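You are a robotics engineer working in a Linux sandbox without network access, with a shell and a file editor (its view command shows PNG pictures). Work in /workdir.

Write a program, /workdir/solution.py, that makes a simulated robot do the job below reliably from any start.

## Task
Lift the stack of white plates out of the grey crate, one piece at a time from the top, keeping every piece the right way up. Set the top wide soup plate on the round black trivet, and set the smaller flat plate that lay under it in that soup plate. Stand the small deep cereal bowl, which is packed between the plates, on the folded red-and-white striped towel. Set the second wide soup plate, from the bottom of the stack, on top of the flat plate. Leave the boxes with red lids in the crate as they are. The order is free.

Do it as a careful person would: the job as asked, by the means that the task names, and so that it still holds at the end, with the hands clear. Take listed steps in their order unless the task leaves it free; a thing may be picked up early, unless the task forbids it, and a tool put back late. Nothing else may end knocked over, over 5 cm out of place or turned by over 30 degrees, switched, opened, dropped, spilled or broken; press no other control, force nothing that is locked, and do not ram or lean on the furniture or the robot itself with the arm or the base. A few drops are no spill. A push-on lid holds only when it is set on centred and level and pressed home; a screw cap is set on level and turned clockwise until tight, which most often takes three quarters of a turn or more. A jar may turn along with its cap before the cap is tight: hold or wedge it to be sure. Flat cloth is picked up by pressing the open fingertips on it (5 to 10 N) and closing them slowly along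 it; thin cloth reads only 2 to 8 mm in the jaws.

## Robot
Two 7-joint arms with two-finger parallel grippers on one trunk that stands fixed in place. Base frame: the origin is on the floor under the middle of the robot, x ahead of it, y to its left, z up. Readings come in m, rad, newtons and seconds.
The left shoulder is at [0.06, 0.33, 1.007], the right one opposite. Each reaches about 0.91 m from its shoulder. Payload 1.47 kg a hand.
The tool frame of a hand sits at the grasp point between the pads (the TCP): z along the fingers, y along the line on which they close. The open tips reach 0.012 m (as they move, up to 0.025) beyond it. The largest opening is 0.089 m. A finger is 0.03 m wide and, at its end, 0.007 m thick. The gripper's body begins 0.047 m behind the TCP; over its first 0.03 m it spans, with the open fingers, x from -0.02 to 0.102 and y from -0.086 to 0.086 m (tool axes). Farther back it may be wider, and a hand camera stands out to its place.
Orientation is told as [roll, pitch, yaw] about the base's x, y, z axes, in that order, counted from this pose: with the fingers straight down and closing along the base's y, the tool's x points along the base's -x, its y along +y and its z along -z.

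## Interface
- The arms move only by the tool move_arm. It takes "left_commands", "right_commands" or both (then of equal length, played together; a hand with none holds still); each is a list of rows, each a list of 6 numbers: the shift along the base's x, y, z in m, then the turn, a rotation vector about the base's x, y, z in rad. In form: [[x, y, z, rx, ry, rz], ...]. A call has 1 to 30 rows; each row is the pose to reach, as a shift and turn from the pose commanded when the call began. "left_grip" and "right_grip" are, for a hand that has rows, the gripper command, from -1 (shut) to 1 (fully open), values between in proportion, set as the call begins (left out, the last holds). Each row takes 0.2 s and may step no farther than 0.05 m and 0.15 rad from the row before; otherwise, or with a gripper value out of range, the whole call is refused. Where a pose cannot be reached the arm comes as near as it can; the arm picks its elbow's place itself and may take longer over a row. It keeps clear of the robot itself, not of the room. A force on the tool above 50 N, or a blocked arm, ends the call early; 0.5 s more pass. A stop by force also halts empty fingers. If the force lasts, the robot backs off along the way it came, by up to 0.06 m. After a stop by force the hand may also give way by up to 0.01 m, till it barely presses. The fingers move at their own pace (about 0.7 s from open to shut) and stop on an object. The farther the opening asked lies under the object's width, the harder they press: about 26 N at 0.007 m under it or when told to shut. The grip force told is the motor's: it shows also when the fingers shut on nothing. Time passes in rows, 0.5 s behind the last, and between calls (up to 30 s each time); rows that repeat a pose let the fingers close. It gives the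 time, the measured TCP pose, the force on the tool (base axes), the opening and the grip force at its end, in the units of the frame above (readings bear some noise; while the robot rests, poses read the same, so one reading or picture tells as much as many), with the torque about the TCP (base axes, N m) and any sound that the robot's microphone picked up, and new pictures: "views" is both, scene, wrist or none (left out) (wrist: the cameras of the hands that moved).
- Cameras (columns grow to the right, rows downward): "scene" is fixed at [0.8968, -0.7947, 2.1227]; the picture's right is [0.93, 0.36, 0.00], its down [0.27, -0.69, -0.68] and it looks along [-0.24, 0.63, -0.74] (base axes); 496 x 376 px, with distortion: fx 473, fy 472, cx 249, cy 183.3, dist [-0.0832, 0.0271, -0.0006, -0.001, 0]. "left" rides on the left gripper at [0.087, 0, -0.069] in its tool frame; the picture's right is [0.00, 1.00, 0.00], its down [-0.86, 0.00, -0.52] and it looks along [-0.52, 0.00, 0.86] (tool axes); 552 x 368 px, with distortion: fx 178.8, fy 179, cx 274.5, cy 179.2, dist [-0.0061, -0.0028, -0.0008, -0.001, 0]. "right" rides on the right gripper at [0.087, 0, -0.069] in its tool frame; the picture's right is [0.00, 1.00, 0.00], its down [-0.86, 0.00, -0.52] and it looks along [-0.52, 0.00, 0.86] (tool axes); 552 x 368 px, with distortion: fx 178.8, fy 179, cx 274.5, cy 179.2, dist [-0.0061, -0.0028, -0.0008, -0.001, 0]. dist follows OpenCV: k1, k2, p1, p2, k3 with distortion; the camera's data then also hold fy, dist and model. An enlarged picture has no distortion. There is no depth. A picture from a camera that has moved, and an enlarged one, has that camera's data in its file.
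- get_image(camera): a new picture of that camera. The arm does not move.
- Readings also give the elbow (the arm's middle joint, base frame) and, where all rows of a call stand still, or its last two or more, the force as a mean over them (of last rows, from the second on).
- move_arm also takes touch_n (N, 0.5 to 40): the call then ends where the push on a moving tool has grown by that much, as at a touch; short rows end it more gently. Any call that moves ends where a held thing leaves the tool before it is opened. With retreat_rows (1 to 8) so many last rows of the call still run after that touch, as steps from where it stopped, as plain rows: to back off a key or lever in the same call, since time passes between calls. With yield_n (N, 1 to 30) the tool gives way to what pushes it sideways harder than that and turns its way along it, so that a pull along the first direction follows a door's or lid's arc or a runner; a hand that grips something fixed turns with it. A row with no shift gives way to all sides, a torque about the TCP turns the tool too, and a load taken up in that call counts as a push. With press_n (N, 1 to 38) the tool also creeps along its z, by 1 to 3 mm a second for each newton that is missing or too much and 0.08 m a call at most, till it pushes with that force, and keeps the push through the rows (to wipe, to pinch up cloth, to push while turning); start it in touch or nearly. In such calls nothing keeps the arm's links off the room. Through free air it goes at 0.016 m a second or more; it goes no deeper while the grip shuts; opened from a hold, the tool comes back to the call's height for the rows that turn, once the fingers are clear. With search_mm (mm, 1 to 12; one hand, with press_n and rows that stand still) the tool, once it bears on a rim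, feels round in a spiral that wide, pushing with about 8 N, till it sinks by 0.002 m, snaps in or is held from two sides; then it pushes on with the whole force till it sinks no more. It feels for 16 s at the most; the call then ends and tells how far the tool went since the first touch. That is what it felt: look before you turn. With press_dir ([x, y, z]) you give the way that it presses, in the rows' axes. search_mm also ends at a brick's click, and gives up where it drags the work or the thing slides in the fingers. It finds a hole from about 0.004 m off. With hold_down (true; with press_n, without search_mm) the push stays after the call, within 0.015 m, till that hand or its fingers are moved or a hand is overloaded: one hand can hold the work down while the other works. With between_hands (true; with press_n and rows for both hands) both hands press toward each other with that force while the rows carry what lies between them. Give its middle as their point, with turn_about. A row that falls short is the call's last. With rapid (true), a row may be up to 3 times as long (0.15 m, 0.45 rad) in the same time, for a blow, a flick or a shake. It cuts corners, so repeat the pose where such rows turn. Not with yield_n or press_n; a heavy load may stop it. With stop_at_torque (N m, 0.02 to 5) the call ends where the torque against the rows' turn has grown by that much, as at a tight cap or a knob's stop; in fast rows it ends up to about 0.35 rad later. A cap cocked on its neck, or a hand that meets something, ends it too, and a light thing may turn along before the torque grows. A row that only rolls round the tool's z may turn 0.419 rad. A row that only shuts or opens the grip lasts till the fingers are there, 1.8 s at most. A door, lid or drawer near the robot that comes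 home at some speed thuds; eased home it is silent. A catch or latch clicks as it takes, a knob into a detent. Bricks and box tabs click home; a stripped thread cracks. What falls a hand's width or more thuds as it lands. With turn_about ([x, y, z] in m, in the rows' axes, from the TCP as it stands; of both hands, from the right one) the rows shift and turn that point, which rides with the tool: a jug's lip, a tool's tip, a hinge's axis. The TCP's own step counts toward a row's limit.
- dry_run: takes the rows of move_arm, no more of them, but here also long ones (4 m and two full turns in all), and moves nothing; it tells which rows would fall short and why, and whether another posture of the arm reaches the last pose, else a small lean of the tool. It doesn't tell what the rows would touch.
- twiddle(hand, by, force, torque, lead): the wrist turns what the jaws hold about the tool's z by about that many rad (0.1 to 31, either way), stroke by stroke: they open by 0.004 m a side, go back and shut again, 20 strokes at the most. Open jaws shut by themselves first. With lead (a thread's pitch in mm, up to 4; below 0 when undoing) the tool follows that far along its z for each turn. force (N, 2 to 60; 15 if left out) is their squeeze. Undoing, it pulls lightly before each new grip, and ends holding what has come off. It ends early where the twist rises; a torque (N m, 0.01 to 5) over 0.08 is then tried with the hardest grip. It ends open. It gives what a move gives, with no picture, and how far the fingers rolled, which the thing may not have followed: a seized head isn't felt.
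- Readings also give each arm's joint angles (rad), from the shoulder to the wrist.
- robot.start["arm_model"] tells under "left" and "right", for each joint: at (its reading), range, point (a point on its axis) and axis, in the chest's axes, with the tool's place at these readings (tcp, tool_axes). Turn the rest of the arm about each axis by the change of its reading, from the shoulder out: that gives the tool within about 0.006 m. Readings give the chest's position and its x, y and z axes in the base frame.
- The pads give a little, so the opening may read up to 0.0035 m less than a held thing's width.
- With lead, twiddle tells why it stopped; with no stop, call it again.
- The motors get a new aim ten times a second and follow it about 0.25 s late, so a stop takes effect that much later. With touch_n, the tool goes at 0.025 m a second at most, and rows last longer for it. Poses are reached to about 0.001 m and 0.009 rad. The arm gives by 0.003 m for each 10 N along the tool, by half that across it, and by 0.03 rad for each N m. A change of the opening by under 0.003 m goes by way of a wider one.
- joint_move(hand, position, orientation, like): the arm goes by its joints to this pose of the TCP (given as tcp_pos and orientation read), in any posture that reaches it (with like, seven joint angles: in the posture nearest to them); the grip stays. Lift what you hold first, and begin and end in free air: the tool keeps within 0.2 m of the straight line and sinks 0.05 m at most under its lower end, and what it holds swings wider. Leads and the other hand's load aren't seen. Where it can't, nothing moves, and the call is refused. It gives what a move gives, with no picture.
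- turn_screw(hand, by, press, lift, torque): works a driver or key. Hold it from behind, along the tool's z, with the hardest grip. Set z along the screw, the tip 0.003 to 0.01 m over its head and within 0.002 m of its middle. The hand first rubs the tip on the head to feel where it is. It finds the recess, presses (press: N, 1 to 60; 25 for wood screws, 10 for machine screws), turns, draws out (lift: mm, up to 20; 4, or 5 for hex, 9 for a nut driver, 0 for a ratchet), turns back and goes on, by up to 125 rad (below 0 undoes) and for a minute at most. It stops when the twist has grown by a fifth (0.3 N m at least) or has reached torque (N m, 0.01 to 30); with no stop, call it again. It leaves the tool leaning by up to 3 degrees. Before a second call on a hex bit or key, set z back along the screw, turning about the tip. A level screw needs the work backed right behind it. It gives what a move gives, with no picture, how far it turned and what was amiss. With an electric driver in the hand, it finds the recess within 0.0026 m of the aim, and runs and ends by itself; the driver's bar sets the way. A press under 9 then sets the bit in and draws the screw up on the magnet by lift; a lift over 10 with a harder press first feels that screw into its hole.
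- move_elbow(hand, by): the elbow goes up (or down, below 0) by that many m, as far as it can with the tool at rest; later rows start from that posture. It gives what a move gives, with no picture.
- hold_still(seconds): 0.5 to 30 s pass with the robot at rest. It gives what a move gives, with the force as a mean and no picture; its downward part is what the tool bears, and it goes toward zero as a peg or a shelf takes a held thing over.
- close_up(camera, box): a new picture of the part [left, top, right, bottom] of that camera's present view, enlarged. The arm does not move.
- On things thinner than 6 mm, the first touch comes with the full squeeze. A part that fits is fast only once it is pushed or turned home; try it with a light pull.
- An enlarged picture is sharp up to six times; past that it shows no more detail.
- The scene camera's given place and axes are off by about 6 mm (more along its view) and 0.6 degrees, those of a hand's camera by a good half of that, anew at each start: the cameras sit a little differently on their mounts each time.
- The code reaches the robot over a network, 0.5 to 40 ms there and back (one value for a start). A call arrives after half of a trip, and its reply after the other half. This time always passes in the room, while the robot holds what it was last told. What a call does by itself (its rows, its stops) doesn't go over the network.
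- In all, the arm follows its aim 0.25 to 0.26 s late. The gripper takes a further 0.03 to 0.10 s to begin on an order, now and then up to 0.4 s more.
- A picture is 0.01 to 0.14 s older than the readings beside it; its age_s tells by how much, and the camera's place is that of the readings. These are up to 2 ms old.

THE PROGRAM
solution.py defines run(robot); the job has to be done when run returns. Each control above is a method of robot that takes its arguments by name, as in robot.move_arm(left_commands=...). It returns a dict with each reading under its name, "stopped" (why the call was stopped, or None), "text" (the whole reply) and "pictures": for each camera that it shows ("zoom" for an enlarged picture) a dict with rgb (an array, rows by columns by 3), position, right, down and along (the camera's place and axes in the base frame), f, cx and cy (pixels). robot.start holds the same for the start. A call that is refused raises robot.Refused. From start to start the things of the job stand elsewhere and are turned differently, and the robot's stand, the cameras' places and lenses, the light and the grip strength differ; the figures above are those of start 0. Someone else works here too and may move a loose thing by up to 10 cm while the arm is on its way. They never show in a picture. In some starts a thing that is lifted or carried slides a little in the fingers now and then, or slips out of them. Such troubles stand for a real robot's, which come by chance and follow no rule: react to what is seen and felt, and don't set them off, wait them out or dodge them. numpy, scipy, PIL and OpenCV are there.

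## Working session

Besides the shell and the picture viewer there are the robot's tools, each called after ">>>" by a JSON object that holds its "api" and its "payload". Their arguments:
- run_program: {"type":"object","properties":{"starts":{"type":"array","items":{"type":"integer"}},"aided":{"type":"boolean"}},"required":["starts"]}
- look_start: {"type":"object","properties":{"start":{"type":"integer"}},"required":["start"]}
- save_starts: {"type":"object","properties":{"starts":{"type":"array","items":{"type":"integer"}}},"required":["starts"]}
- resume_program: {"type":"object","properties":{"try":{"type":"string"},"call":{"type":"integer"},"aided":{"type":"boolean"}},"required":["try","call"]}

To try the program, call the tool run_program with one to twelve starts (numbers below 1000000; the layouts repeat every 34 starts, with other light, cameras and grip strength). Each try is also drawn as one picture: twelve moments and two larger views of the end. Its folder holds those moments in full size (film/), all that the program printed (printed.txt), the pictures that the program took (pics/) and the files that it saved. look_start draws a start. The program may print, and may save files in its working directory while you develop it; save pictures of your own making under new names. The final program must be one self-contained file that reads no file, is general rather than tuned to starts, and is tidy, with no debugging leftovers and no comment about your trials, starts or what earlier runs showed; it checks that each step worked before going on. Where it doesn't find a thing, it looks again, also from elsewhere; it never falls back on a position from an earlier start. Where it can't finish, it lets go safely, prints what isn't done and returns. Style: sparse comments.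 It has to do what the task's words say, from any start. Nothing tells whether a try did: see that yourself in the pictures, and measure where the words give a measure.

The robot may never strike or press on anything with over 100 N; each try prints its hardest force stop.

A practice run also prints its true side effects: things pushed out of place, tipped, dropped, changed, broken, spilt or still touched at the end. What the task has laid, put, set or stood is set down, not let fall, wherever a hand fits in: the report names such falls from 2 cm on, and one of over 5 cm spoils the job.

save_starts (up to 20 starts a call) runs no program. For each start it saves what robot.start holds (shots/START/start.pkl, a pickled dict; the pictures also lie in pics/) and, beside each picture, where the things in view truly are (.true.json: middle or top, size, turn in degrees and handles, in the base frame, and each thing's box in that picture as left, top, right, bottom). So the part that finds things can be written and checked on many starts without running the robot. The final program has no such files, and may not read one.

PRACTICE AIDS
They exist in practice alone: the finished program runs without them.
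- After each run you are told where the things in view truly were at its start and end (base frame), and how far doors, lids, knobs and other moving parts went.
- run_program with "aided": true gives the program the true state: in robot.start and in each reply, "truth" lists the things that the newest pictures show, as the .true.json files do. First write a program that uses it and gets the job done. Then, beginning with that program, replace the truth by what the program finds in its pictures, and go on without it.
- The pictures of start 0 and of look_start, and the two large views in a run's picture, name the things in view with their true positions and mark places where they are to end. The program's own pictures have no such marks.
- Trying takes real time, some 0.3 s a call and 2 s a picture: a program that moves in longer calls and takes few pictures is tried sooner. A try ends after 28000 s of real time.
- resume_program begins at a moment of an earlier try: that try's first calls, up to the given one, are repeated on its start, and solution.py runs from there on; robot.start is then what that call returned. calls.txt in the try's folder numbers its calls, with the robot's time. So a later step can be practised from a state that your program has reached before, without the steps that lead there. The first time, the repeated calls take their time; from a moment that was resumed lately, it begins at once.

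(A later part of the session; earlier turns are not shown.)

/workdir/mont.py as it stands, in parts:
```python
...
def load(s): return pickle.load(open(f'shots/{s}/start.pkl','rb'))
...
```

View /workdir/view/a.png

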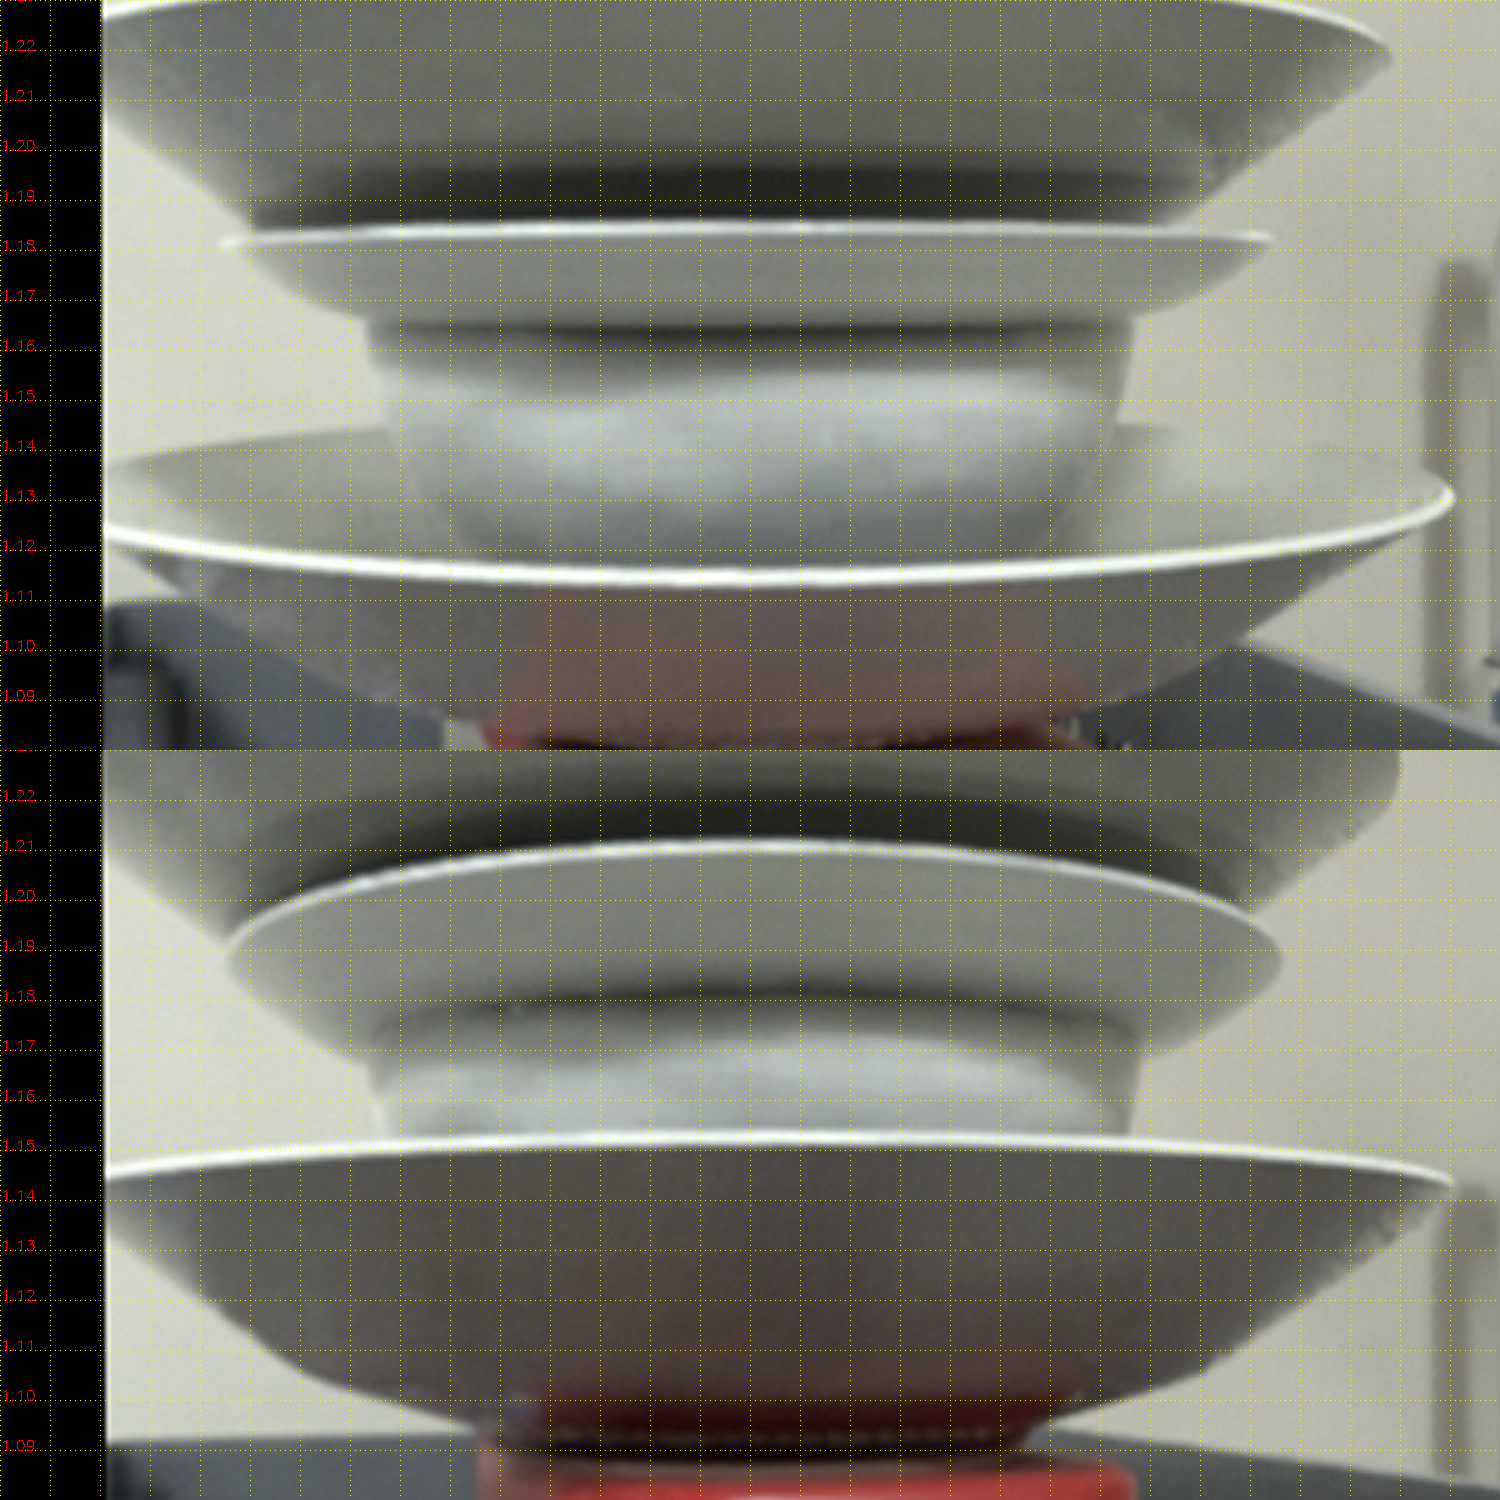

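View /workdir/view/b.png

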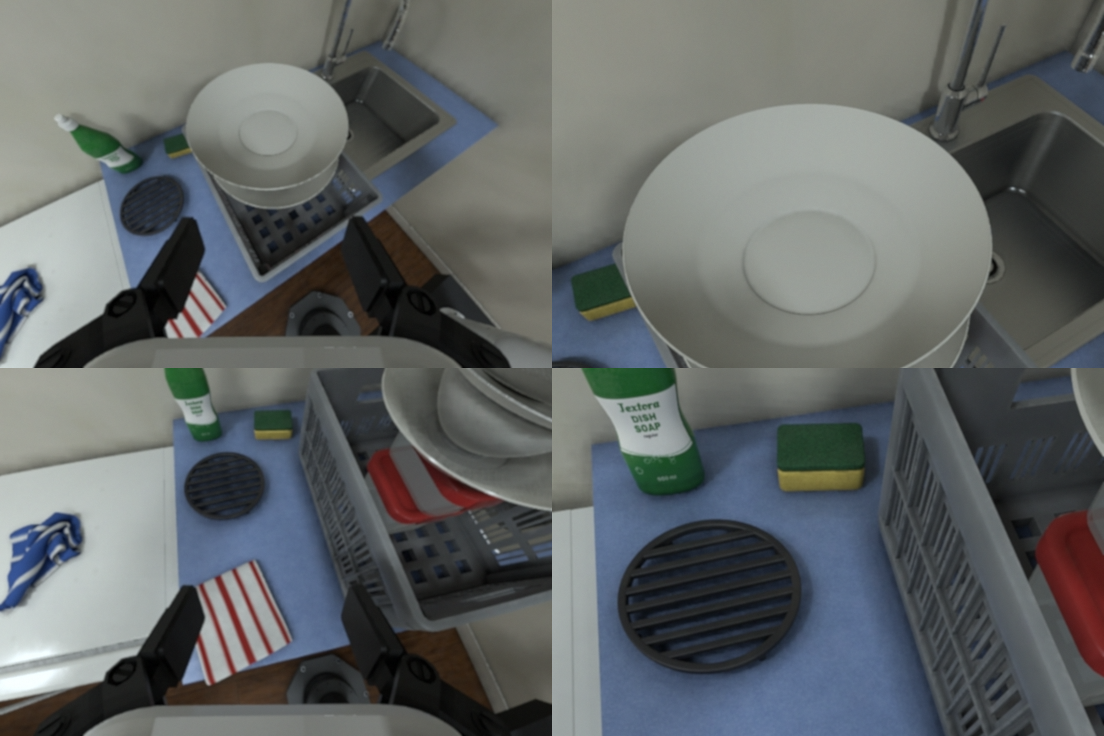

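```bash
cd /workdir; cat > reach.py <<'E'
import numpy as np, json
SH={'left':np.array([.06,.33,1.007]),'right':np.array([.06,-.33,1.007])}
def need(h,p,z):
    w=p-0.247*z-SH[h]; a=w@z; b=np.linalg.norm(w-a*z)
    return np.hypot(a,b-0.076)
def grip(c,zr,r,az,tau,psi):
    o=np.array([np.cos(az),np.sin(az),0]); t=np.array([-o[1],o[0],0])
    d=-np.cos(tau)*np.array([0,0,1.])-np.sin(tau)*o
    return np.array([c[0],c[1],zr])+r*o, np.cos(psi)*d+np.sin(psi)*t
def minpsi(h,c,zr,lim=0.635):
    for psi in range(0,90,2):
        for az in np.radians(np.arange(0,360,4)):
            for s in (1,-1):
                p,z=grip(c,zr,0.073,az,np.radians(14),s*np.radians(psi))
                if need(h,p,z)<lim: return psi
    return 99
for s in range(34):
    th={t['name']:t for t in json.load(open(f'shots/{s}/pics/000_scene.true.json'))['things']}
    b=th['cereal bowl']['centre']; t=th['folded tea towel']['centre']; v=th['trivet']['centre']
    print(s,b[:2],'L',minpsi('left',b,1.163+.05),minpsi('left',t,.99),minpsi('left',t,1.2),'R',minpsi('right',b,1.163+.05),minpsi('right',t,.99),minpsi('right',t,1.15),' towel-trivet %.3f'%np.hypot(t[0]-v[0],t[1]-v[1]),'dy triv %.3f towel %.3f'%(v[1]-b[1],t[1]-b[1]))
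E
python3 reach.py
cat > dev.py <<'E'
import numpy as np, pickle, os, time
from scipy.spatial.transform import Rotation as Rot
R0=np.diag([-1.,1,-1]); UP=np.array([0,0,1.])
def rpy(R): return [float(a) for a in Rot.from_matrix(R@R0).as_euler('xyz')]
def frame(head,down,roll):
    z=np.array([np.cos(head)*np.cos(down),np.sin(head)*np.cos(down),-np.sin(down)])
    y=np.array([np.sin(head),-np.cos(head),0]); x=np.cross(y,z)
    return np.column_stack([x,y,z])@Rot.from_rotvec([0,0,roll]).as_matrix()
def rimgrip(c,r,az,slope,depth,psi,flip):
    o=np.array([np.cos(az),np.sin(az),0]); t=np.array([-o[1],o[0],0])
    d=-np.cos(slope)*o-np.sin(slope)*UP; n=-np.sin(slope)*o+np.cos(slope)*UP
    z=np.cos(psi)*d+np.sin(psi)*t; y=flip*n
    return np.asarray(c)+r*o+depth*d, np.column_stack([np.cross(y,z),y,z])
class Bot:
    def __init__(s,robot): s.robot=robot; s.r=robot.start; s.log=[]; s.truth=robot.start.get('truth')
    def pose(s,h): return np.array(s.r[h+'_tcp_pos']), Rot.from_euler('xyz',s.r[h+'_orientation']).as_matrix()@R0
    def note(s,h,tag):
        r=s.r
        print(tag,'t',r['clock'],r[h+'_tcp_pos'],'F',r[h+'_wrist_force'],'T',r[h+'_torque'],'w',r[h+'_gripper_width'],r[h+'_finger_force'],'q',r[h+'_joint angles'],r['stopped'],{k:v for k,v in r.items() if not k.startswith(('left_','right_','chest')) and k not in('text','truth','pictures','clock','stopped')})
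    def move(s,h,p,R=None,v=0.04,w=0.12,width=None,tag='',hold=0,**kw):
        p0,Ra=s.pose(h); R=Ra if R is None else R
        d=np.asarray(p)-p0; rv=Rot.from_matrix(R@Ra.T).as_rotvec()
        n=int(max(1,np.ceil(max(np.linalg.norm(d)/v,np.linalg.norm(rv)/w))))
        if width is not None: kw[h+'_grip']=float(np.clip(2*width/0.0888-1,-1,1))
        k=0
        while k<n:
            m=min(30-hold,n-k)
            rows=[list(map(float,np.r_[d,rv]*(i+1)/n)) for i in range(m)]; rows+=[rows[-1]]*hold
            s.r=s.robot.move_arm(**{h+'_commands':rows},**kw); k+=m
            if s.r['stopped']: break
        s.note(h,tag); return s.r
    def grip(s,h,width,tag='grip',n=3):
        s.r=s.robot.move_arm(**{h+'_commands':[[0]*6]*n,h+'_grip':float(np.clip(2*width/0.0888-1,-1,1))}); s.note(h,tag)
    def shot(s,cam,box=None):
        r=s.robot.get_image(camera=cam) if box is None else s.robot.close_up(camera=cam,box=box)
        s.log.append(dict(r,state=s.r)); s.truth=r.get('truth'); s.show()
    def show(s):
        if s.truth: print('     ',' | '.join('%s %s t%s'%(t['name'][:12],t['centre'],t['tilt']) for t in s.truth if t['name'] in('striped soup bowl','side plate','cereal bowl','trivet','folded tea towel')))
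    def thing(s,name,k=0): 
        return sorted([t for t in s.truth if t['name']==name],key=lambda t:-t['centre'][2])[k]
    def save(s): pickle.dump(s.log,open('log.pkl','wb'))
E
cat > solution.py <<'E'
import sys; sys.path.insert(0,'/workdir')
from dev import *
def run(robot):
    b=Bot(robot); h='left'
    t=b.thing('striped soup bowl'); c=np.array(t['centre']); c[2]=t['foot_top_z'][1]-0.002
    tr=np.array(b.thing('trivet')['centre'])
    az=np.arctan2(0.33-c[1],0.06-c[0])
    p,R=rimgrip(c,0.128,az,np.radians(36),0.009,0,1)
    print(R)
    b.move('right',[0.3,-0.45,1.4],tag='right away')
    b.move(h,p-0.08*R[:,2]+[0,0,.03],R,width=0.03,tag='pre')
    b.move(h,p-0.05*R[:,2],R,tag='pre'); b.shot(h)
    b.move(h,p,R,v=0.01,tag='in'); b.shot(h); b.shot(h,[186,120,366,240])
    b.grip(h,0); b.shot(h,[186,120,366,240])
    b.move(h,p+[0,0,0.045],R,v=0.008,hold=3,tag='lift'); b.shot(h); b.shot('scene')
    b.r=robot.hold_still(seconds=3); b.note(h,'hold'); b.shot(h,[186,120,366,240])
    c2=np.array([tr[0],tr[1],0.928+0.046])
    p2,R2=rimgrip(c2,0.128,np.radians(160),np.radians(36),0.009,0,1)
    b.move(h,[p2[0],p2[1],p[2]+.04],R2,v=0.02,hold=3,tag='over'); b.shot(h)
    b.move(h,p2+[0,0,.12],R2,v=0.02,hold=3,tag='down'); b.shot(h)
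    b.move(h,p2+[0,0,.03],R2,v=0.02,hold=3,tag='down'); b.shot(h)
    b.move(h,p2-[0,0,.01],R2,v=0.003,touch_n=3,tag='touch'); b.shot(h)
    b.grip(h,0.025); b.shot(h)
    p,R=b.pose(h)
    b.move(h,p-0.06*R[:,2],R,v=0.01,tag='out'); b.shot(h)
    b.save()
E
```

```text
0 [0.75, -0.13] L 52 0 0 R 22 0 32  towel-trivet 0.260 dy triv 0.278 towel 0.370
1 [0.7, -0.08] L 32 0 0 R 10 0 26  towel-trivet 0.282 dy triv 0.333 towel 0.352
2 [0.8, -0.18] L 99 0 0 R 32 0 24  towel-trivet 0.225 dy triv 0.332 towel 0.330
3 [0.75, -0.13] L 52 0 0 R 22 0 28  towel-trivet 0.249 dy triv 0.367 towel 0.334
4 [0.75, -0.13] L 52 0 0 R 22 0 32  towel-trivet 0.251 dy triv 0.306 towel 0.361
5 [0.75, -0.13] L 52 0 0 R 22 0 26  towel-trivet 0.241 dy triv 0.355 towel 0.366
6 [0.8, -0.13] L 68 0 0 R 34 0 28  towel-trivet 0.238 dy triv 0.293 towel 0.308
7 [0.8, -0.13] L 68 0 0 R 34 0 18  towel-trivet 0.254 dy triv 0.336 towel 0.276
8 [0.7, -0.13] L 40 0 0 R 0 0 0  towel-trivet 0.246 dy triv 0.288 towel 0.271
9 [0.75, -0.13] L 52 0 0 R 22 0 18  towel-trivet 0.304 dy triv 0.363 towel 0.307
10 [0.7, -0.18] L 48 0 0 R 0 0 0  towel-trivet 0.280 dy triv 0.354 towel 0.300
11 [0.75, -0.18] L 62 0 0 R 18 0 0  towel-trivet 0.261 dy triv 0.359 towel 0.300
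12 [0.8, -0.08] L 58 0 0 R 38 30 50  towel-trivet 0.252 dy triv 0.367 towel 0.341
13 [0.7, -0.08] L 32 0 0 R 10 12 38  towel-trivet 0.242 dy triv 0.362 towel 0.379
14 [0.8, -0.08] L 58 0 0 R 38 24 44  towel-trivet 0.251 dy triv 0.310 towel 0.348
15 [0.75, -0.08] L 44 0 0 R 26 0 30  towel-trivet 0.228 dy triv 0.329 towel 0.334
16 [0.75, -0.18] L 62 0 0 R 18 0 24  towel-trivet 0.226 dy triv 0.370 towel 0.364
17 [0.75, -0.08] L 44 0 0 R 26 0 28  towel-trivet 0.246 dy triv 0.282 towel 0.300
18 [0.75, -0.13] L 52 0 0 R 22 0 30  towel-trivet 0.262 dy triv 0.279 towel 0.361
19 [0.75, -0.08] L 44 0 0 R 26 0 18  towel-trivet 0.228 dy triv 0.303 towel 0.265
20 [0.75, -0.18] L 62 0 0 R 18 0 0  towel-trivet 0.274 dy triv 0.313 towel 0.301
21 [0.8, -0.13] L 68 0 0 R 34 20 42  towel-trivet 0.235 dy triv 0.348 towel 0.376
22 [0.75, -0.13] L 52 0 0 R 22 0 24  towel-trivet 0.212 dy triv 0.358 towel 0.354
23 [0.7, -0.08] L 32 0 0 R 10 16 40  towel-trivet 0.232 dy triv 0.307 towel 0.363
24 [0.75, -0.13] L 52 0 0 R 22 0 22  towel-trivet 0.235 dy triv 0.346 towel 0.330
25 [0.75, -0.13] L 52 0 0 R 22 0 12  towel-trivet 0.262 dy triv 0.312 towel 0.281
26 [0.7, -0.13] L 40 0 0 R 0 0 0  towel-trivet 0.270 dy triv 0.376 towel 0.311
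27 [0.8, -0.08] L 58 0 0 R 38 0 30  towel-trivet 0.241 dy triv 0.314 towel 0.257
28 [0.75, -0.08] L 44 0 0 R 26 26 46  towel-trivet 0.255 dy triv 0.326 towel 0.390
29 [0.7, -0.08] L 32 0 0 R 10 0 30  towel-trivet 0.255 dy triv 0.301 towel 0.365
30 [0.75, -0.18] L 62 0 0 R 18 0 18  towel-trivet 0.261 dy triv 0.272 towel 0.350
31 [0.7, -0.18] L 48 0 0 R 0 0 0  towel-trivet 0.266 dy triv 0.368 towel 0.280
32 [0.8, -0.18] L 99 0 0 R 32 0 24  towel-trivet 0.238 dy triv 0.333 towel 0.330
33 [0.75, -0.18] L 62 0 0 R 18 0 0  towel-trivet 0.251 dy triv 0.383 towel 0.294
```

>>> {"api": "run_program", "payload": {"starts": [1], "aided": true}}

```text
start 1: the program ran to its end; ended at 24 s after 31 calls; force stops 0; side effects: none; picture: runs/004_start1/film.png
truly, at the start (base frame, m): striped soup bowl middle [0.709, -0.075, 1.188], turned 0.0 degrees; trivet middle [0.836, 0.253, 0.919], turned -86.0 degrees; side plate middle [0.7, -0.08, 1.168], turned 0.0 degrees; cereal bowl middle [0.7, -0.08, 1.129], turned 0.0 degrees; folded tea towel middle [0.555, 0.272, 0.918], turned -76.0 degrees; striped soup bowl middle [0.7, -0.08, 1.113], turned 0.0 degrees
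truly, at the end (base frame, m): striped soup bowl middle [0.709, -0.075, 1.188], turned 0.0 degrees; trivet middle [0.836, 0.253, 0.919], turned -86.0 degrees; side plate middle [0.7, -0.08, 1.168], turned 0.0 degrees; cereal bowl middle [0.7, -0.08, 1.129], turned 0.0 degrees; folded tea towel middle [0.555, 0.272, 0.918], turned -76.0 degrees; striped soup bowl middle [0.7, -0.08, 1.113], turned 0.0 degrees; oblong box lid middle [0.7, -0.08, 1.081], turned 0.0 degrees; food box middle [0.7, -0.08, 1.052], turned 0.0 degrees; square box lid middle [0.7, -0.08, 1.013], turned 0.0 degrees
the tool's z of": [0.0, -6.109]}
      striped soup [0.709, -0.075, 1.188] t0 | trivet [0.836, 0.253, 0.919] t0 | side plate [0.7, -0.08, 1.168] t0 | cereal bowl [0.7, -0.08, 1.129] t0 | folded tea t [0.555, 0.272, 0.918] t0 | striped soup [0.7, -0.08, 1.113] t0
down t 13.4 [0.446, 0.0774, 1.2976] F [-0.3, 0.0, 0.5] T [0.04, -0.04, -0.01] w 0.0 17.3 q [2.744, -0.942, -0.682, 1.494, -1.527, 2.197, -3.063] None {'left hand out of reach, approached as far as the arm can': 'row 1 (row 1: joint 7 at its end (1 is at the shoulder); short by 0.015 m and 0.035 rad)', "left joints allow a turn about the tool's z of": [0.0, -6.109]}
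      striped soup [0.709, -0.075, 1.188] t0 | trivet [0.836, 0.253, 0.919] t0 | side plate [0.7, -0.08, 1.168] t0 | cereal bowl [0.7, -0.08, 1.129] t0 | folded tea t [0.555, 0.272, 0.918] t0 | striped soup [0.7, -0.08, 1.113] t0
touch t 20.8 [0.4672, 0.0939, 1.2596] F [0.0, 0.4, 0.3] T [0.0, 0.01, 0.02] w 0.0 17.4 q [2.649, -1.072, -0.674, 1.667, -1.55, 2.145, -3.061] None {'left hand out of reach, approached as far as the arm can': 'row 4 (row 4: joint 7 at its end (1 is at the shoulder); short by 0.004 m and 0.017 rad)', "left joints allow a turn about the tool's z of": [0.0, -6.109]}
      striped soup [0.709, -0.075, 1.188] t0 | trivet [0.836, 0.253, 0.919] t0 | side plate [0.7, -0.08, 1.168] t0 | cereal bowl [0.7, -0.08, 1.129] t0 | folded tea t [0.555, 0.272, 0.918] t0 | striped soup [0.7, -0.08, 1.113] t0
grip t 22.4 [0.4674, 0.094, 1.2595] F [-0.3, -0.7, -1.0] T [0.0, -0.02, 0.01] w 0.025 0.1 q [2.649, -1.072, -0.674, 1.667, -1.55, 2.145, -3.061] None {"left joints allow a turn about the tool's z of": [0.0, -6.109]}
      striped soup [0.709, -0.075, 1.188] t0 | trivet [0.836, 0.253, 0.919] t0 | side plate [0.7, -0.08, 1.168] t0 | cereal bowl [0.7, -0.08, 1.129] t0 | folded tea t [0.555, 0.272, 0.918] t0 | striped soup [0.7, -0.08, 1.113] t0
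out t 24.1 [0.4419, 0.0961, 1.2936] F [-0.1, -0.5, -0.2] T [0.02, -0.02, -0.02] w 0.025 0.1 q [2.794, -1.054, -0.578, 1.573, -1.634, 2.314, -3.061] None {'left hand out of reach, approached as far as the arm can': 'row 6 (row 6: joint 7 at its end (1 is at the shoulder); short by 0.01 m and 0.0 rad)', "left joints allow a turn about the tool's z of": [0.0, -6.109]}
      striped soup [0.709, -0.075, 1.188] t0 | trivet [0.836, 0.253, 0.919] t0 | side plate [0.7, -0.08, 1.168] t0 | cereal bowl [0.7, -0.08, 1.129] t0 | folded tea t [0.555, 0.272, 0.918] t0 | striped soup [0.7, -0.08, 1.113] t0
```

```bash
cd /workdir; grep -v "^     " runs/004_start1/printed.txt | cut -c1-330 | head -9; cat > kin.py <<'E'
import numpy as np
from scipy.spatial.transform import Rotation as Rot
class Kin:
    def __init__(s,start,h):
        m=start['arm_model'][h]; C=np.array(start['chest axes']).T; c=np.array(start['chest position'])
        s.at=np.array(m['at']); s.lo,s.hi=np.array(m['range']).T
        s.pt=np.array(m['point'])@C.T+c; s.ax=np.array(m['axis'])@C.T; s.ax/=np.linalg.norm(s.ax,axis=1)[:,None]
        s.tcp=C@m['tcp']+c; s.R=Rot.from_matrix(C@np.array(m['tool_axes']).T).as_matrix()
    def fk(s,q):
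        Rs=Rot.from_rotvec(s.ax*(np.asarray(q)-s.at)[:,None]).as_matrix()
        R=np.eye(3); t=np.zeros(3); P=[];A=[]
        for i in range(7):
            P.append(R@s.pt[i]+t); A.append(R@s.ax[i])
            t=t+R@(s.pt[i]-Rs[i]@s.pt[i]); R=R@Rs[i]
        return R@s.tcp+t,R@s.R,np.array(P),np.array(A)
    def ik(s,p,R,q,n=60):
        q=np.array(q,float)
        for _ in range(n):
            t,Rt,P,A=s.fk(q); e=np.r_[p-t,0.25*Rot.from_matrix(R@Rt.T).as_rotvec()]
            if np.linalg.norm(e)<2e-4: break
            J=np.vstack([np.cross(A,t-P).T,0.25*A.T])
            dq=J.T@np.linalg.solve(J@J.T+1e-4*np.eye(6),e); dq*=min(1,0.3/np.abs(dq).max())
            q=np.clip(q+dq,s.lo+.03,s.hi-.03)
        return q,np.linalg.norm(e)
E
python3 - <<'E'
import pickle
from kin import *; from dev import *
np.set_printoptions(precision=2,suppress=True,linewidth=150)
st=pickle.load(open('shots/1/start.pkl','rb'))
k=Kin(st,'left')
print(k.fk([1.728, -0.902, -0.986, 2.463, -2.599, 0.644, 0.361])[:1])
for s in range(34):
    d=pickle.load(open(f'shots/{s}/start.pkl','rb')); print(s,d['left_joint angles'],d['right_joint angles'],d['left_orientation'],d['right_orientation']) if s in (0,1,2,3,7,10,11,16,33) else 0
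c=np.array([0.709,-0.075,1.21]); az=np.arctan2(0.33-c[1],0.06-c[0])
for flip in (1,-1):
    p,R=rimgrip(c,0.128,az,np.radians(36),0.009,0,flip)
    for q7 in (-1.5,1.5):
        q,e=k.ik(p,R,[0.6,-0.3,0,1.4,0,1.0,q7]); print(flip,q,e,k.fk(q)[2][3],R[:,0])
E
```

```text
[[ 5.29411312e-01  4.98656605e-01  6.86341936e-01]
 [ 8.48365288e-01 -3.11180162e-01 -4.28302749e-01]
 [-2.77555756e-17  8.09016994e-01 -5.87785252e-01]]
right away t 1.0 [0.2919, -0.482, 1.3776] F [0.0, -1.4, -1.0] T [0.03, 0.06, 0.02] w 0.0888 0.1 q [-0.707, 0.127, 0.197, 0.421, -0.049, 2.594, 2.588] None {'right hand out of reach, approached as far as the arm can': 'row 2 (row 2: the arm is stretched; short by 0.009 m and 0.0 rad)', "right joints allow a turn about the tool's 
pre t 3.9 [0.4381, 0.0755, 1.3093] F [0.1, 0.1, 0.1] T [-0.03, 0.0, 0.0] w 0.0294 0.1 q [2.749, -0.901, -0.682, 1.463, -1.517, 2.203, -3.061] None {'left hand out of reach, approached as far as the arm can': 'row 12 (row 12: joint 7 at its end (1 is at the shoulder); short by 0.017 m and 0.14 rad)', "left joints allow a turn abo
pre t 4.7 [0.4387, 0.0751, 1.3075] F [-0.9, -0.6, 0.2] T [0.02, 0.0, -0.01] w 0.0294 0.0 q [2.744, -0.902, -0.686, 1.47, -1.515, 2.197, -3.058] None {'left hand out of reach, approached as far as the arm can': 'row 1 (row 1: joint 7 at its end (1 is at the shoulder); short by 0.017 m and 0.105 rad)', "left joints allow a turn ab
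in t 5.4 [0.4395, 0.0754, 1.3062] F [-0.1, -0.1, -0.3] T [0.0, -0.03, -0.03] w 0.0294 0.1 q [2.759, -0.918, -0.679, 1.473, -1.536, 2.213, -3.056] None {'left hand out of reach, approached as far as the arm can': 'row 1 (row 1: joint 7 at its end (1 is at the shoulder); short by 0.008 m and 0.035 rad)', "left joints allow a turn 
grip t 6.9 [0.4393, 0.0751, 1.3063] F [0.0, 0.0, 0.6] T [0.01, 0.0, 0.02] w 0.0 17.3 q [2.763, -0.915, -0.681, 1.468, -1.531, 2.213, -3.058] None {"left joints allow a turn about the tool's z of": [0.0, -6.109]}
lift t 7.7 [0.441, 0.0745, 1.3051] F [0.8, 0.0, 0.3] T [0.0, 0.01, 0.02] w 0.0 16.7 q [2.761, -0.918, -0.684, 1.47, -1.532, 2.21, -3.058] None {'left hand out of reach, approached as far as the arm can': 'row 1 (row 1: joint 7 at its end (1 is at the shoulder); short by 0.006 m and 0.035 rad)', "left joints allow a turn about th
(array([0.5 , 0.04, 1.17]),)
0 [0.67, 0.052, 0.077, 0.716, -0.005, 2.374, -2.398] [0.602, -0.084, 0.077, 0.887, 0.01, 2.339, -2.454] [0.0, 0.0, 0.0] [0.002, 0.0, -0.002]
1 [0.546, -0.11, 0.11, 0.915, 0.017, 2.335, -2.473] [-0.824, -0.098, 0.084, 0.902, 0.01, 2.335, 2.409] [-0.002, 0.0, 0.0] [0.0, 0.0, 0.0]
2 [-0.97, -0.674, 0.471, 1.735, 0.318, 2.005, 2.686] [0.88, -0.143, -0.155, 0.948, -0.033, 2.334, -2.438] [0.0, 0.0, 0.0] [0.0, -0.002, 0.0]
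3 [0.497, 0.155, 0.384, 0.578, -0.086, 2.417, -2.328] [0.586, -0.07, 0.096, 0.871, 0.012, 2.339, -2.449] [-0.002, 0.0, 0.002] [0.001, 0.0, -0.002]
7 [0.611, -0.059, 0.082, 0.855, 0.007, 2.344, -2.445] [-0.761, -0.096, -0.033, 0.901, -0.005, 2.335, 2.344] [0.0, 0.0, 0.0] [0.0, 0.0, 0.0]
10 [-1.482, -0.527, 0.923, 1.459, 0.452, 1.979, 2.704] [0.707, -0.166, -0.033, 0.974, -0.007, 2.332, -2.473] [0.0, 0.0, 0.0] [0.0, 0.0, 0.0]
11 [-0.97, -0.674, 0.471, 1.735, 0.318, 2.005, 2.686] [0.88, -0.206, -0.157, 1.011, -0.045, 2.334, -2.447] [0.0, 0.0, 0.0] [0.0, 0.0, 0.0]
16 [1.159, -0.738, -0.525, 1.724, -0.391, 2.053, -2.576] [0.766, -0.187, -0.079, 0.997, -0.021, 2.332, -2.468] [0.0, 0.0, 0.0] [0.0, 0.0, 0.0]
33 [0.642, 0.22, 0.241, 0.469, -0.08, 2.454, -2.327] [0.915, -0.169, -0.182, 0.974, -0.042, 2.334, -2.436] [-0.002, 0.0, 0.002] [0.0, 0.0, 0.0]
1 [ 0.09 -0.01  0.47  1.84  0.02  0.37  1.56] 0.00012369294116944794 [0.1 0.3 1.3] [ 0.53  0.85 -0.  ]
1 [ 0.57 -0.01 -0.01  1.84 -0.    0.37  1.57] 7.614799049634522e-05 [0.1 0.3 1.3] [ 0.53  0.85 -0.  ]
-1 [ 0.59 -0.01 -0.04  1.84 -0.    0.37 -1.57] 7.467214403758072e-05 [0.1 0.3 1.3] [-0.53 -0.85  0.  ]
-1 [ 1.03 -0.01 -0.47  1.84 -0.02  0.37 -1.56] 0.0001735438174085056 [0.1  0.31 1.3 ] [-0.53 -0.85  0.  ]
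```

```bash
cd /workdir; cat >> dev.py <<'E'
from kin import Kin
def jmove(b,h,p,R,seed,tag='jm'):
    q,e=Kin(b.start,h).ik(np.asarray(p,float),R,seed)
    b.r=b.robot.joint_move(hand=h,position=list(map(float,p)),orientation=rpy(R),like=list(map(float,q))); b.note(h,tag+' e=%.4f'%e)
E
sed -i 's/def __init__(s,robot): s.robot=robot;/def __init__(s,robot): s.robot=robot; s.start=pickle.load(open("\/workdir\/shots\/1\/start.pkl","rb"));/' dev.py
sed -i "s/if not k.startswith(('left_','right_','chest'))/if 'joints allow' not in k and not k.startswith(('left_','right_','chest'))/" dev.py
cat > solution.py <<'E'
import sys; sys.path.insert(0,'/workdir')
from dev import *
def run(robot):
    b=Bot(robot); h='left'
    t=b.thing('striped soup bowl'); c=np.array(t['centre']); c[2]=t['foot_top_z'][1]-0.002
    tr=np.array(b.thing('trivet')['centre'])
    az=np.arctan2(0.33-c[1],0.06-c[0])
    p,R=rimgrip(c,0.128,az,np.radians(36),0.009,0,1)
    jmove(b,h,p-0.08*R[:,2]+[0,0,.03],R,[0.57,0,0,1.84,0,0.37,1.57])
    b.move(h,p-0.05*R[:,2],R,tag='pre',width=0.03); b.shot(h)
    b.move(h,p,R,v=0.01,tag='in'); b.shot(h); b.shot(h,[186,120,366,240])
    b.grip(h,0); b.shot(h,[186,120,366,240])
    b.move(h,p+[0,0,0.045],R,v=0.008,hold=3,tag='lift'); b.shot(h); b.shot('scene')
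    b.r=robot.hold_still(seconds=3); b.note(h,'hold'); b.shot(h,[186,120,366,240])
    c2=np.array([tr[0],tr[1],0.928+0.046])
    p2,R2=rimgrip(c2,0.128,np.radians(160),np.radians(36),0.009,0,1)
    b.move(h,[p2[0],p2[1],p[2]+.04],R2,v=0.02,hold=3,tag='over'); b.shot(h)
    b.move(h,p2+[0,0,.12],R2,v=0.02,hold=3,tag='down'); b.shot(h)
    b.move(h,p2+[0,0,.03],R2,v=0.02,hold=3,tag='down'); b.shot(h)
    b.move(h,p2-[0,0,.01],R2,v=0.003,touch_n=3,tag='touch'); b.shot(h)
    b.grip(h,0.025); b.shot(h)
    p,R=b.pose(h)
    b.move(h,p-0.06*R[:,2],R,v=0.01,tag='out'); b.shot(h)
    b.save()
E
```

```text
(no output)
```

>>> {"api": "run_program", "payload": {"starts": [1], "aided": true}}

```text
start 1: the program ran to its end; ended at 34 s after 25 calls; force stops 0; side effects: none; picture: runs/005_start1/film.png
truly, at the start (base frame, m): striped soup bowl middle [0.709, -0.075, 1.188], turned 0.0 degrees; trivet middle [0.836, 0.253, 0.919], turned -86.0 degrees; side plate middle [0.7, -0.08, 1.168], turned 0.0 degrees; cereal bowl middle [0.7, -0.08, 1.129], turned 0.0 degrees; folded tea towel middle [0.555, 0.272, 0.918], turned -76.0 degrees; striped soup bowl middle [0.7, -0.08, 1.113], turned 0.0 degrees
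truly, at the end (base frame, m): striped soup bowl middle [0.836, 0.255, 0.952], turned 13.0 degrees; trivet middle [0.836, 0.253, 0.919], turned -86.0 degrees; side plate middle [0.7, -0.08, 1.167], turned 0.0 degrees; cereal bowl middle [0.7, -0.08, 1.128], turned 0.0 degrees; folded tea towel middle [0.555, 0.272, 0.918], turned -76.0 degrees; striped soup bowl middle [0.7, -0.08, 1.112], turned 0.0 degrees; top sink unit drawer middle [0.715, 0.089, 0.779], slid to 0.0 (shut 0.0, open 0.475); dish soap middle [1.01, 0.28, 1.022], turned -90.0 degrees; sponge middle [0.99, 0.11, 0.926]; square box lid middle [0.7, -0.08, 1.013], turned 0.0 degrees; plastic crate middle [0.7, -0.08, 0.995], turned 0.0 degrees; food box middle [0.7, -0.08, 1.051], turned 0.0 degrees; soup box middle [0.7, -0.08, 0.968], turned 0.0 degrees; oblong box lid middle [0.7, -0.08, 1.08], turned 0.0 degrees; dish cloth middle [0.793, 0.701, 0.863]; second sink unit drawer middle [0.715, 0.089, 0.635], slid to 0.0 (shut 0.0, open 0.475)
truly, parts that move: top sink unit drawer slides from 0 (shut) to 475 (open) mm: 0 at the start, 0 to 0 on the way, 0 at the end; second sink unit drawer slides from 0 (shut) to 475 (open) mm: 0 at the start, 0 to 0 on the way, 0 at the end
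 -0.194, 1.58, 0.527, 0.632, 0.929] None {}
      striped soup [0.835, 0.255, 1.224] t1 | trivet [0.836, 0.253, 0.919] t0 | side plate [0.7, -0.08, 1.167] t0 | cereal bowl [0.7, -0.08, 1.128] t0 | folded tea t [0.555, 0.272, 0.918] t0 | striped soup [0.7, -0.08, 1.112] t0
down t 24.1 [0.7232, 0.2931, 1.0893] F [0.2, -0.5, -5.6] T [0.19, 0.58, 0.02] w 0.0043 19.1 q [0.159, 0.14, -0.108, 1.897, 0.944, 0.302, 0.482] None {}
      striped soup [0.836, 0.254, 1.068] t1 | trivet [0.836, 0.253, 0.919] t0 | side plate [0.7, -0.08, 1.167] t0 | cereal bowl [0.7, -0.08, 1.128] t0 | folded tea t [0.555, 0.272, 0.918] t0 | striped soup [0.7, -0.08, 1.112] t0
down t 26.2 [0.7217, 0.294, 0.9988] F [0.4, 0.8, -6.0] T [0.25, 0.55, -0.01] w 0.0047 19.9 q [0.162, 0.257, -0.087, 1.925, 1.449, 0.236, -0.019] None {}
      striped soup [0.834, 0.255, 0.978] t1 | trivet [0.836, 0.253, 0.919] t0 | side plate [0.7, -0.08, 1.167] t0 | cereal bowl [0.7, -0.08, 1.128] t0 | folded tea t [0.555, 0.272, 0.918] t0 | striped soup [0.7, -0.08, 1.112] t0
touch t 29.3 [0.7229, 0.2948, 0.9697] F [0.6, 0.3, -1.5] T [0.22, 0.35, 0.02] w 0.0038 19.5 q [0.14, 0.309, -0.063, 1.909, 1.655, 0.232, -0.23] stopped in row 13 (left hand): the force on the tool changed by as much as was asked; the commanded pose now lies on the row's line, as far along as the tool got {'stopped in row 13 (left hand)': "the force on the tool changed by as much as was asked; the commanded pose now lies on the row's line, as far along as the tool got"}
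      striped soup [0.836, 0.255, 0.953] t1 | trivet [0.836, 0.253, 0.919] t0 | side plate [0.7, -0.08, 1.167] t0 | cereal bowl [0.7, -0.08, 1.128] t0 | folded tea t [0.555, 0.272, 0.918] t0 | striped soup [0.7, -0.08, 1.112] t0
grip t 31.6 [0.7224, 0.295, 0.9684] F [0.1, 0.2, -0.4] T [0.01, 0.0, 0.01] w 0.0246 0.1 q [0.141, 0.309, -0.065, 1.913, 1.614, 0.23, -0.194] None {}
      striped soup [0.836, 0.255, 0.952] t0 | trivet [0.836, 0.253, 0.919] t0 | side plate [0.7, -0.08, 1.167] t0 | cereal bowl [0.7, -0.08, 1.128] t0 | folded tea t [0.555, 0.272, 0.918] t0 | striped soup [0.7, -0.08, 1.112] t0
out t 33.5 [0.6764, 0.3118, 1.0033] F [-0.5, -0.5, -1.1] T [-0.03, 0.03, -0.02] w 0.0246 0.1 q [0.134, 0.11, -0.084, 2.089, 1.501, 0.248, -0.101] None {}
      striped soup [0.836, 0.255, 0.952] t0 | trivet [0.836, 0.253, 0.919] t0 | side plate [0.7, -0.08, 1.167] t0 | cereal bowl [0.7, -0.08, 1.128] t0 | folded tea t [0.555, 0.272, 0.918] t0 | striped soup [0.7, -0.08, 1.112] t0
```

```bash
cd /workdir; cut -c1-260 $(ls -d runs/* | tail -1)/printed.txt | sed 's/| trivet.*//' 
```

```text
jm e=0.0000 t 5.2 [0.5521, 0.0234, 1.2815] F [-0.3, 0.4, -1.0] T [0.01, 0.02, 0.01] w 0.0888 0.1 q [0.471, -0.213, 0.075, 1.833, 0.037, 0.579, 1.543] None {}
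pre t 6.2 [0.5721, 0.0096, 1.2352] F [-0.9, 0.5, 1.1] T [0.01, 0.0, 0.0] w 0.0294 0.1 q [0.464, -0.148, 0.089, 1.901, 0.028, 0.445, 1.55] None {}
      striped soup [0.709, -0.075, 1.188] t0 
in t 7.9 [0.6058, -0.0108, 1.2039] F [-0.9, -0.6, 0.1] T [0.02, 0.0, -0.01] w 0.0294 0.0 q [0.459, -0.014, 0.098, 1.847, 0.017, 0.367, 1.559] None {}
      striped soup [0.709, -0.075, 1.188] t0 
      striped soup [0.709, -0.075, 1.188] t0 
grip t 9.4 [0.6056, -0.0102, 1.2047] F [-0.7, 0.0, 2.3] T [0.19, -0.11, -0.03] w 0.0041 19.5 q [0.459, -0.016, 0.098, 1.847, 0.009, 0.367, 1.56] None {'heard': 'pop, pop'}
      striped soup [0.708, -0.072, 1.187] t0 
lift t 12.5 [0.6076, -0.0112, 1.2497] F [0.3, -0.1, -5.0] T [0.29, 0.52, 0.0] w 0.0041 19.5 q [0.457, -0.003, 0.099, 1.698, 0.01, 0.508, 1.564] None {'heard': 'snap, snap'}
      striped soup [0.71, -0.073, 1.23] t1 
      striped soup [0.71, -0.073, 1.23] t1 
hold t 16.1 [0.6077, -0.0112, 1.2494] F [-0.7, 0.1, -5.3] T [0.31, 0.54, 0.0] w 0.0043 18.8 q [0.457, -0.003, 0.099, 1.698, 0.01, 0.508, 1.564] None {}
      striped soup [0.71, -0.073, 1.229] t1 
over t 20.6 [0.7221, 0.2943, 1.2437] F [-0.1, -0.1, -5.0] T [0.24, 0.57, -0.03] w 0.0043 19.4 q [0.178, 0.086, -0.194, 1.58, 0.527, 0.632, 0.929] None {}
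      striped soup [0.835, 0.255, 1.224] t1 
down t 24.1 [0.7232, 0.2931, 1.0893] F [0.2, -0.5, -5.6] T [0.19, 0.58, 0.02] w 0.0043 19.1 q [0.159, 0.14, -0.108, 1.897, 0.944, 0.302, 0.482] None {}
      striped soup [0.836, 0.254, 1.068] t1 
down t 26.2 [0.7217, 0.294, 0.9988] F [0.4, 0.8, -6.0] T [0.25, 0.55, -0.01] w 0.0047 19.9 q [0.162, 0.257, -0.087, 1.925, 1.449, 0.236, -0.019] None {}
      striped soup [0.834, 0.255, 0.978] t1 
touch t 29.3 [0.7229, 0.2948, 0.9697] F [0.6, 0.3, -1.5] T [0.22, 0.35, 0.02] w 0.0038 19.5 q [0.14, 0.309, -0.063, 1.909, 1.655, 0.232, -0.23] stopped in row 13 (left hand): the force on the tool changed by as much as was asked; the commanded pose now lies on
      striped soup [0.836, 0.255, 0.953] t1 
grip t 31.6 [0.7224, 0.295, 0.9684] F [0.1, 0.2, -0.4] T [0.01, 0.0, 0.01] w 0.0246 0.1 q [0.141, 0.309, -0.065, 1.913, 1.614, 0.23, -0.194] None {}
      striped soup [0.836, 0.255, 0.952] t0 
out t 33.5 [0.6764, 0.3118, 1.0033] F [-0.5, -0.5, -1.1] T [-0.03, 0.03, -0.02] w 0.0246 0.1 q [0.134, 0.11, -0.084, 2.089, 1.501, 0.248, -0.101] None {}
      striped soup [0.836, 0.255, 0.952] t0 
```

```bash
cd /workdir; cat > sheet.py <<'E'
import sys,pickle,numpy as np,cv2
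from PIL import Image
log=pickle.load(open(sys.argv[1]+'/log.pkl','rb')); idx=[int(a) for a in sys.argv[2].split(',')]
rot=int(sys.argv[3]) if len(sys.argv)>3 else 0
cols=int(sys.argv[4]) if len(sys.argv)>4 else 4
ims=[]
for i in idx:
    im=list(log[i]['pictures'].values())[0]['rgb']; o=np.zeros((376,552,3),np.uint8); o[:im.shape[0],:im.shape[1]]=im[:376,:552]
    o=np.ascontiguousarray(np.rot90(o,rot)); cv2.putText(o,str(i),(5,20),0,0.7,(255,255,0),2); ims.append(o)
while len(ims)%cols: ims.append(ims[0]*0)
Image.fromarray(np.vstack([np.hstack(ims[i:i+cols]) for i in range(0,len(ims),cols)])).save('view/a.png')
E
python3 sheet.py runs/005_start1 0,2,3,4,7,8,9,10 1
```

```text
(no output)
```

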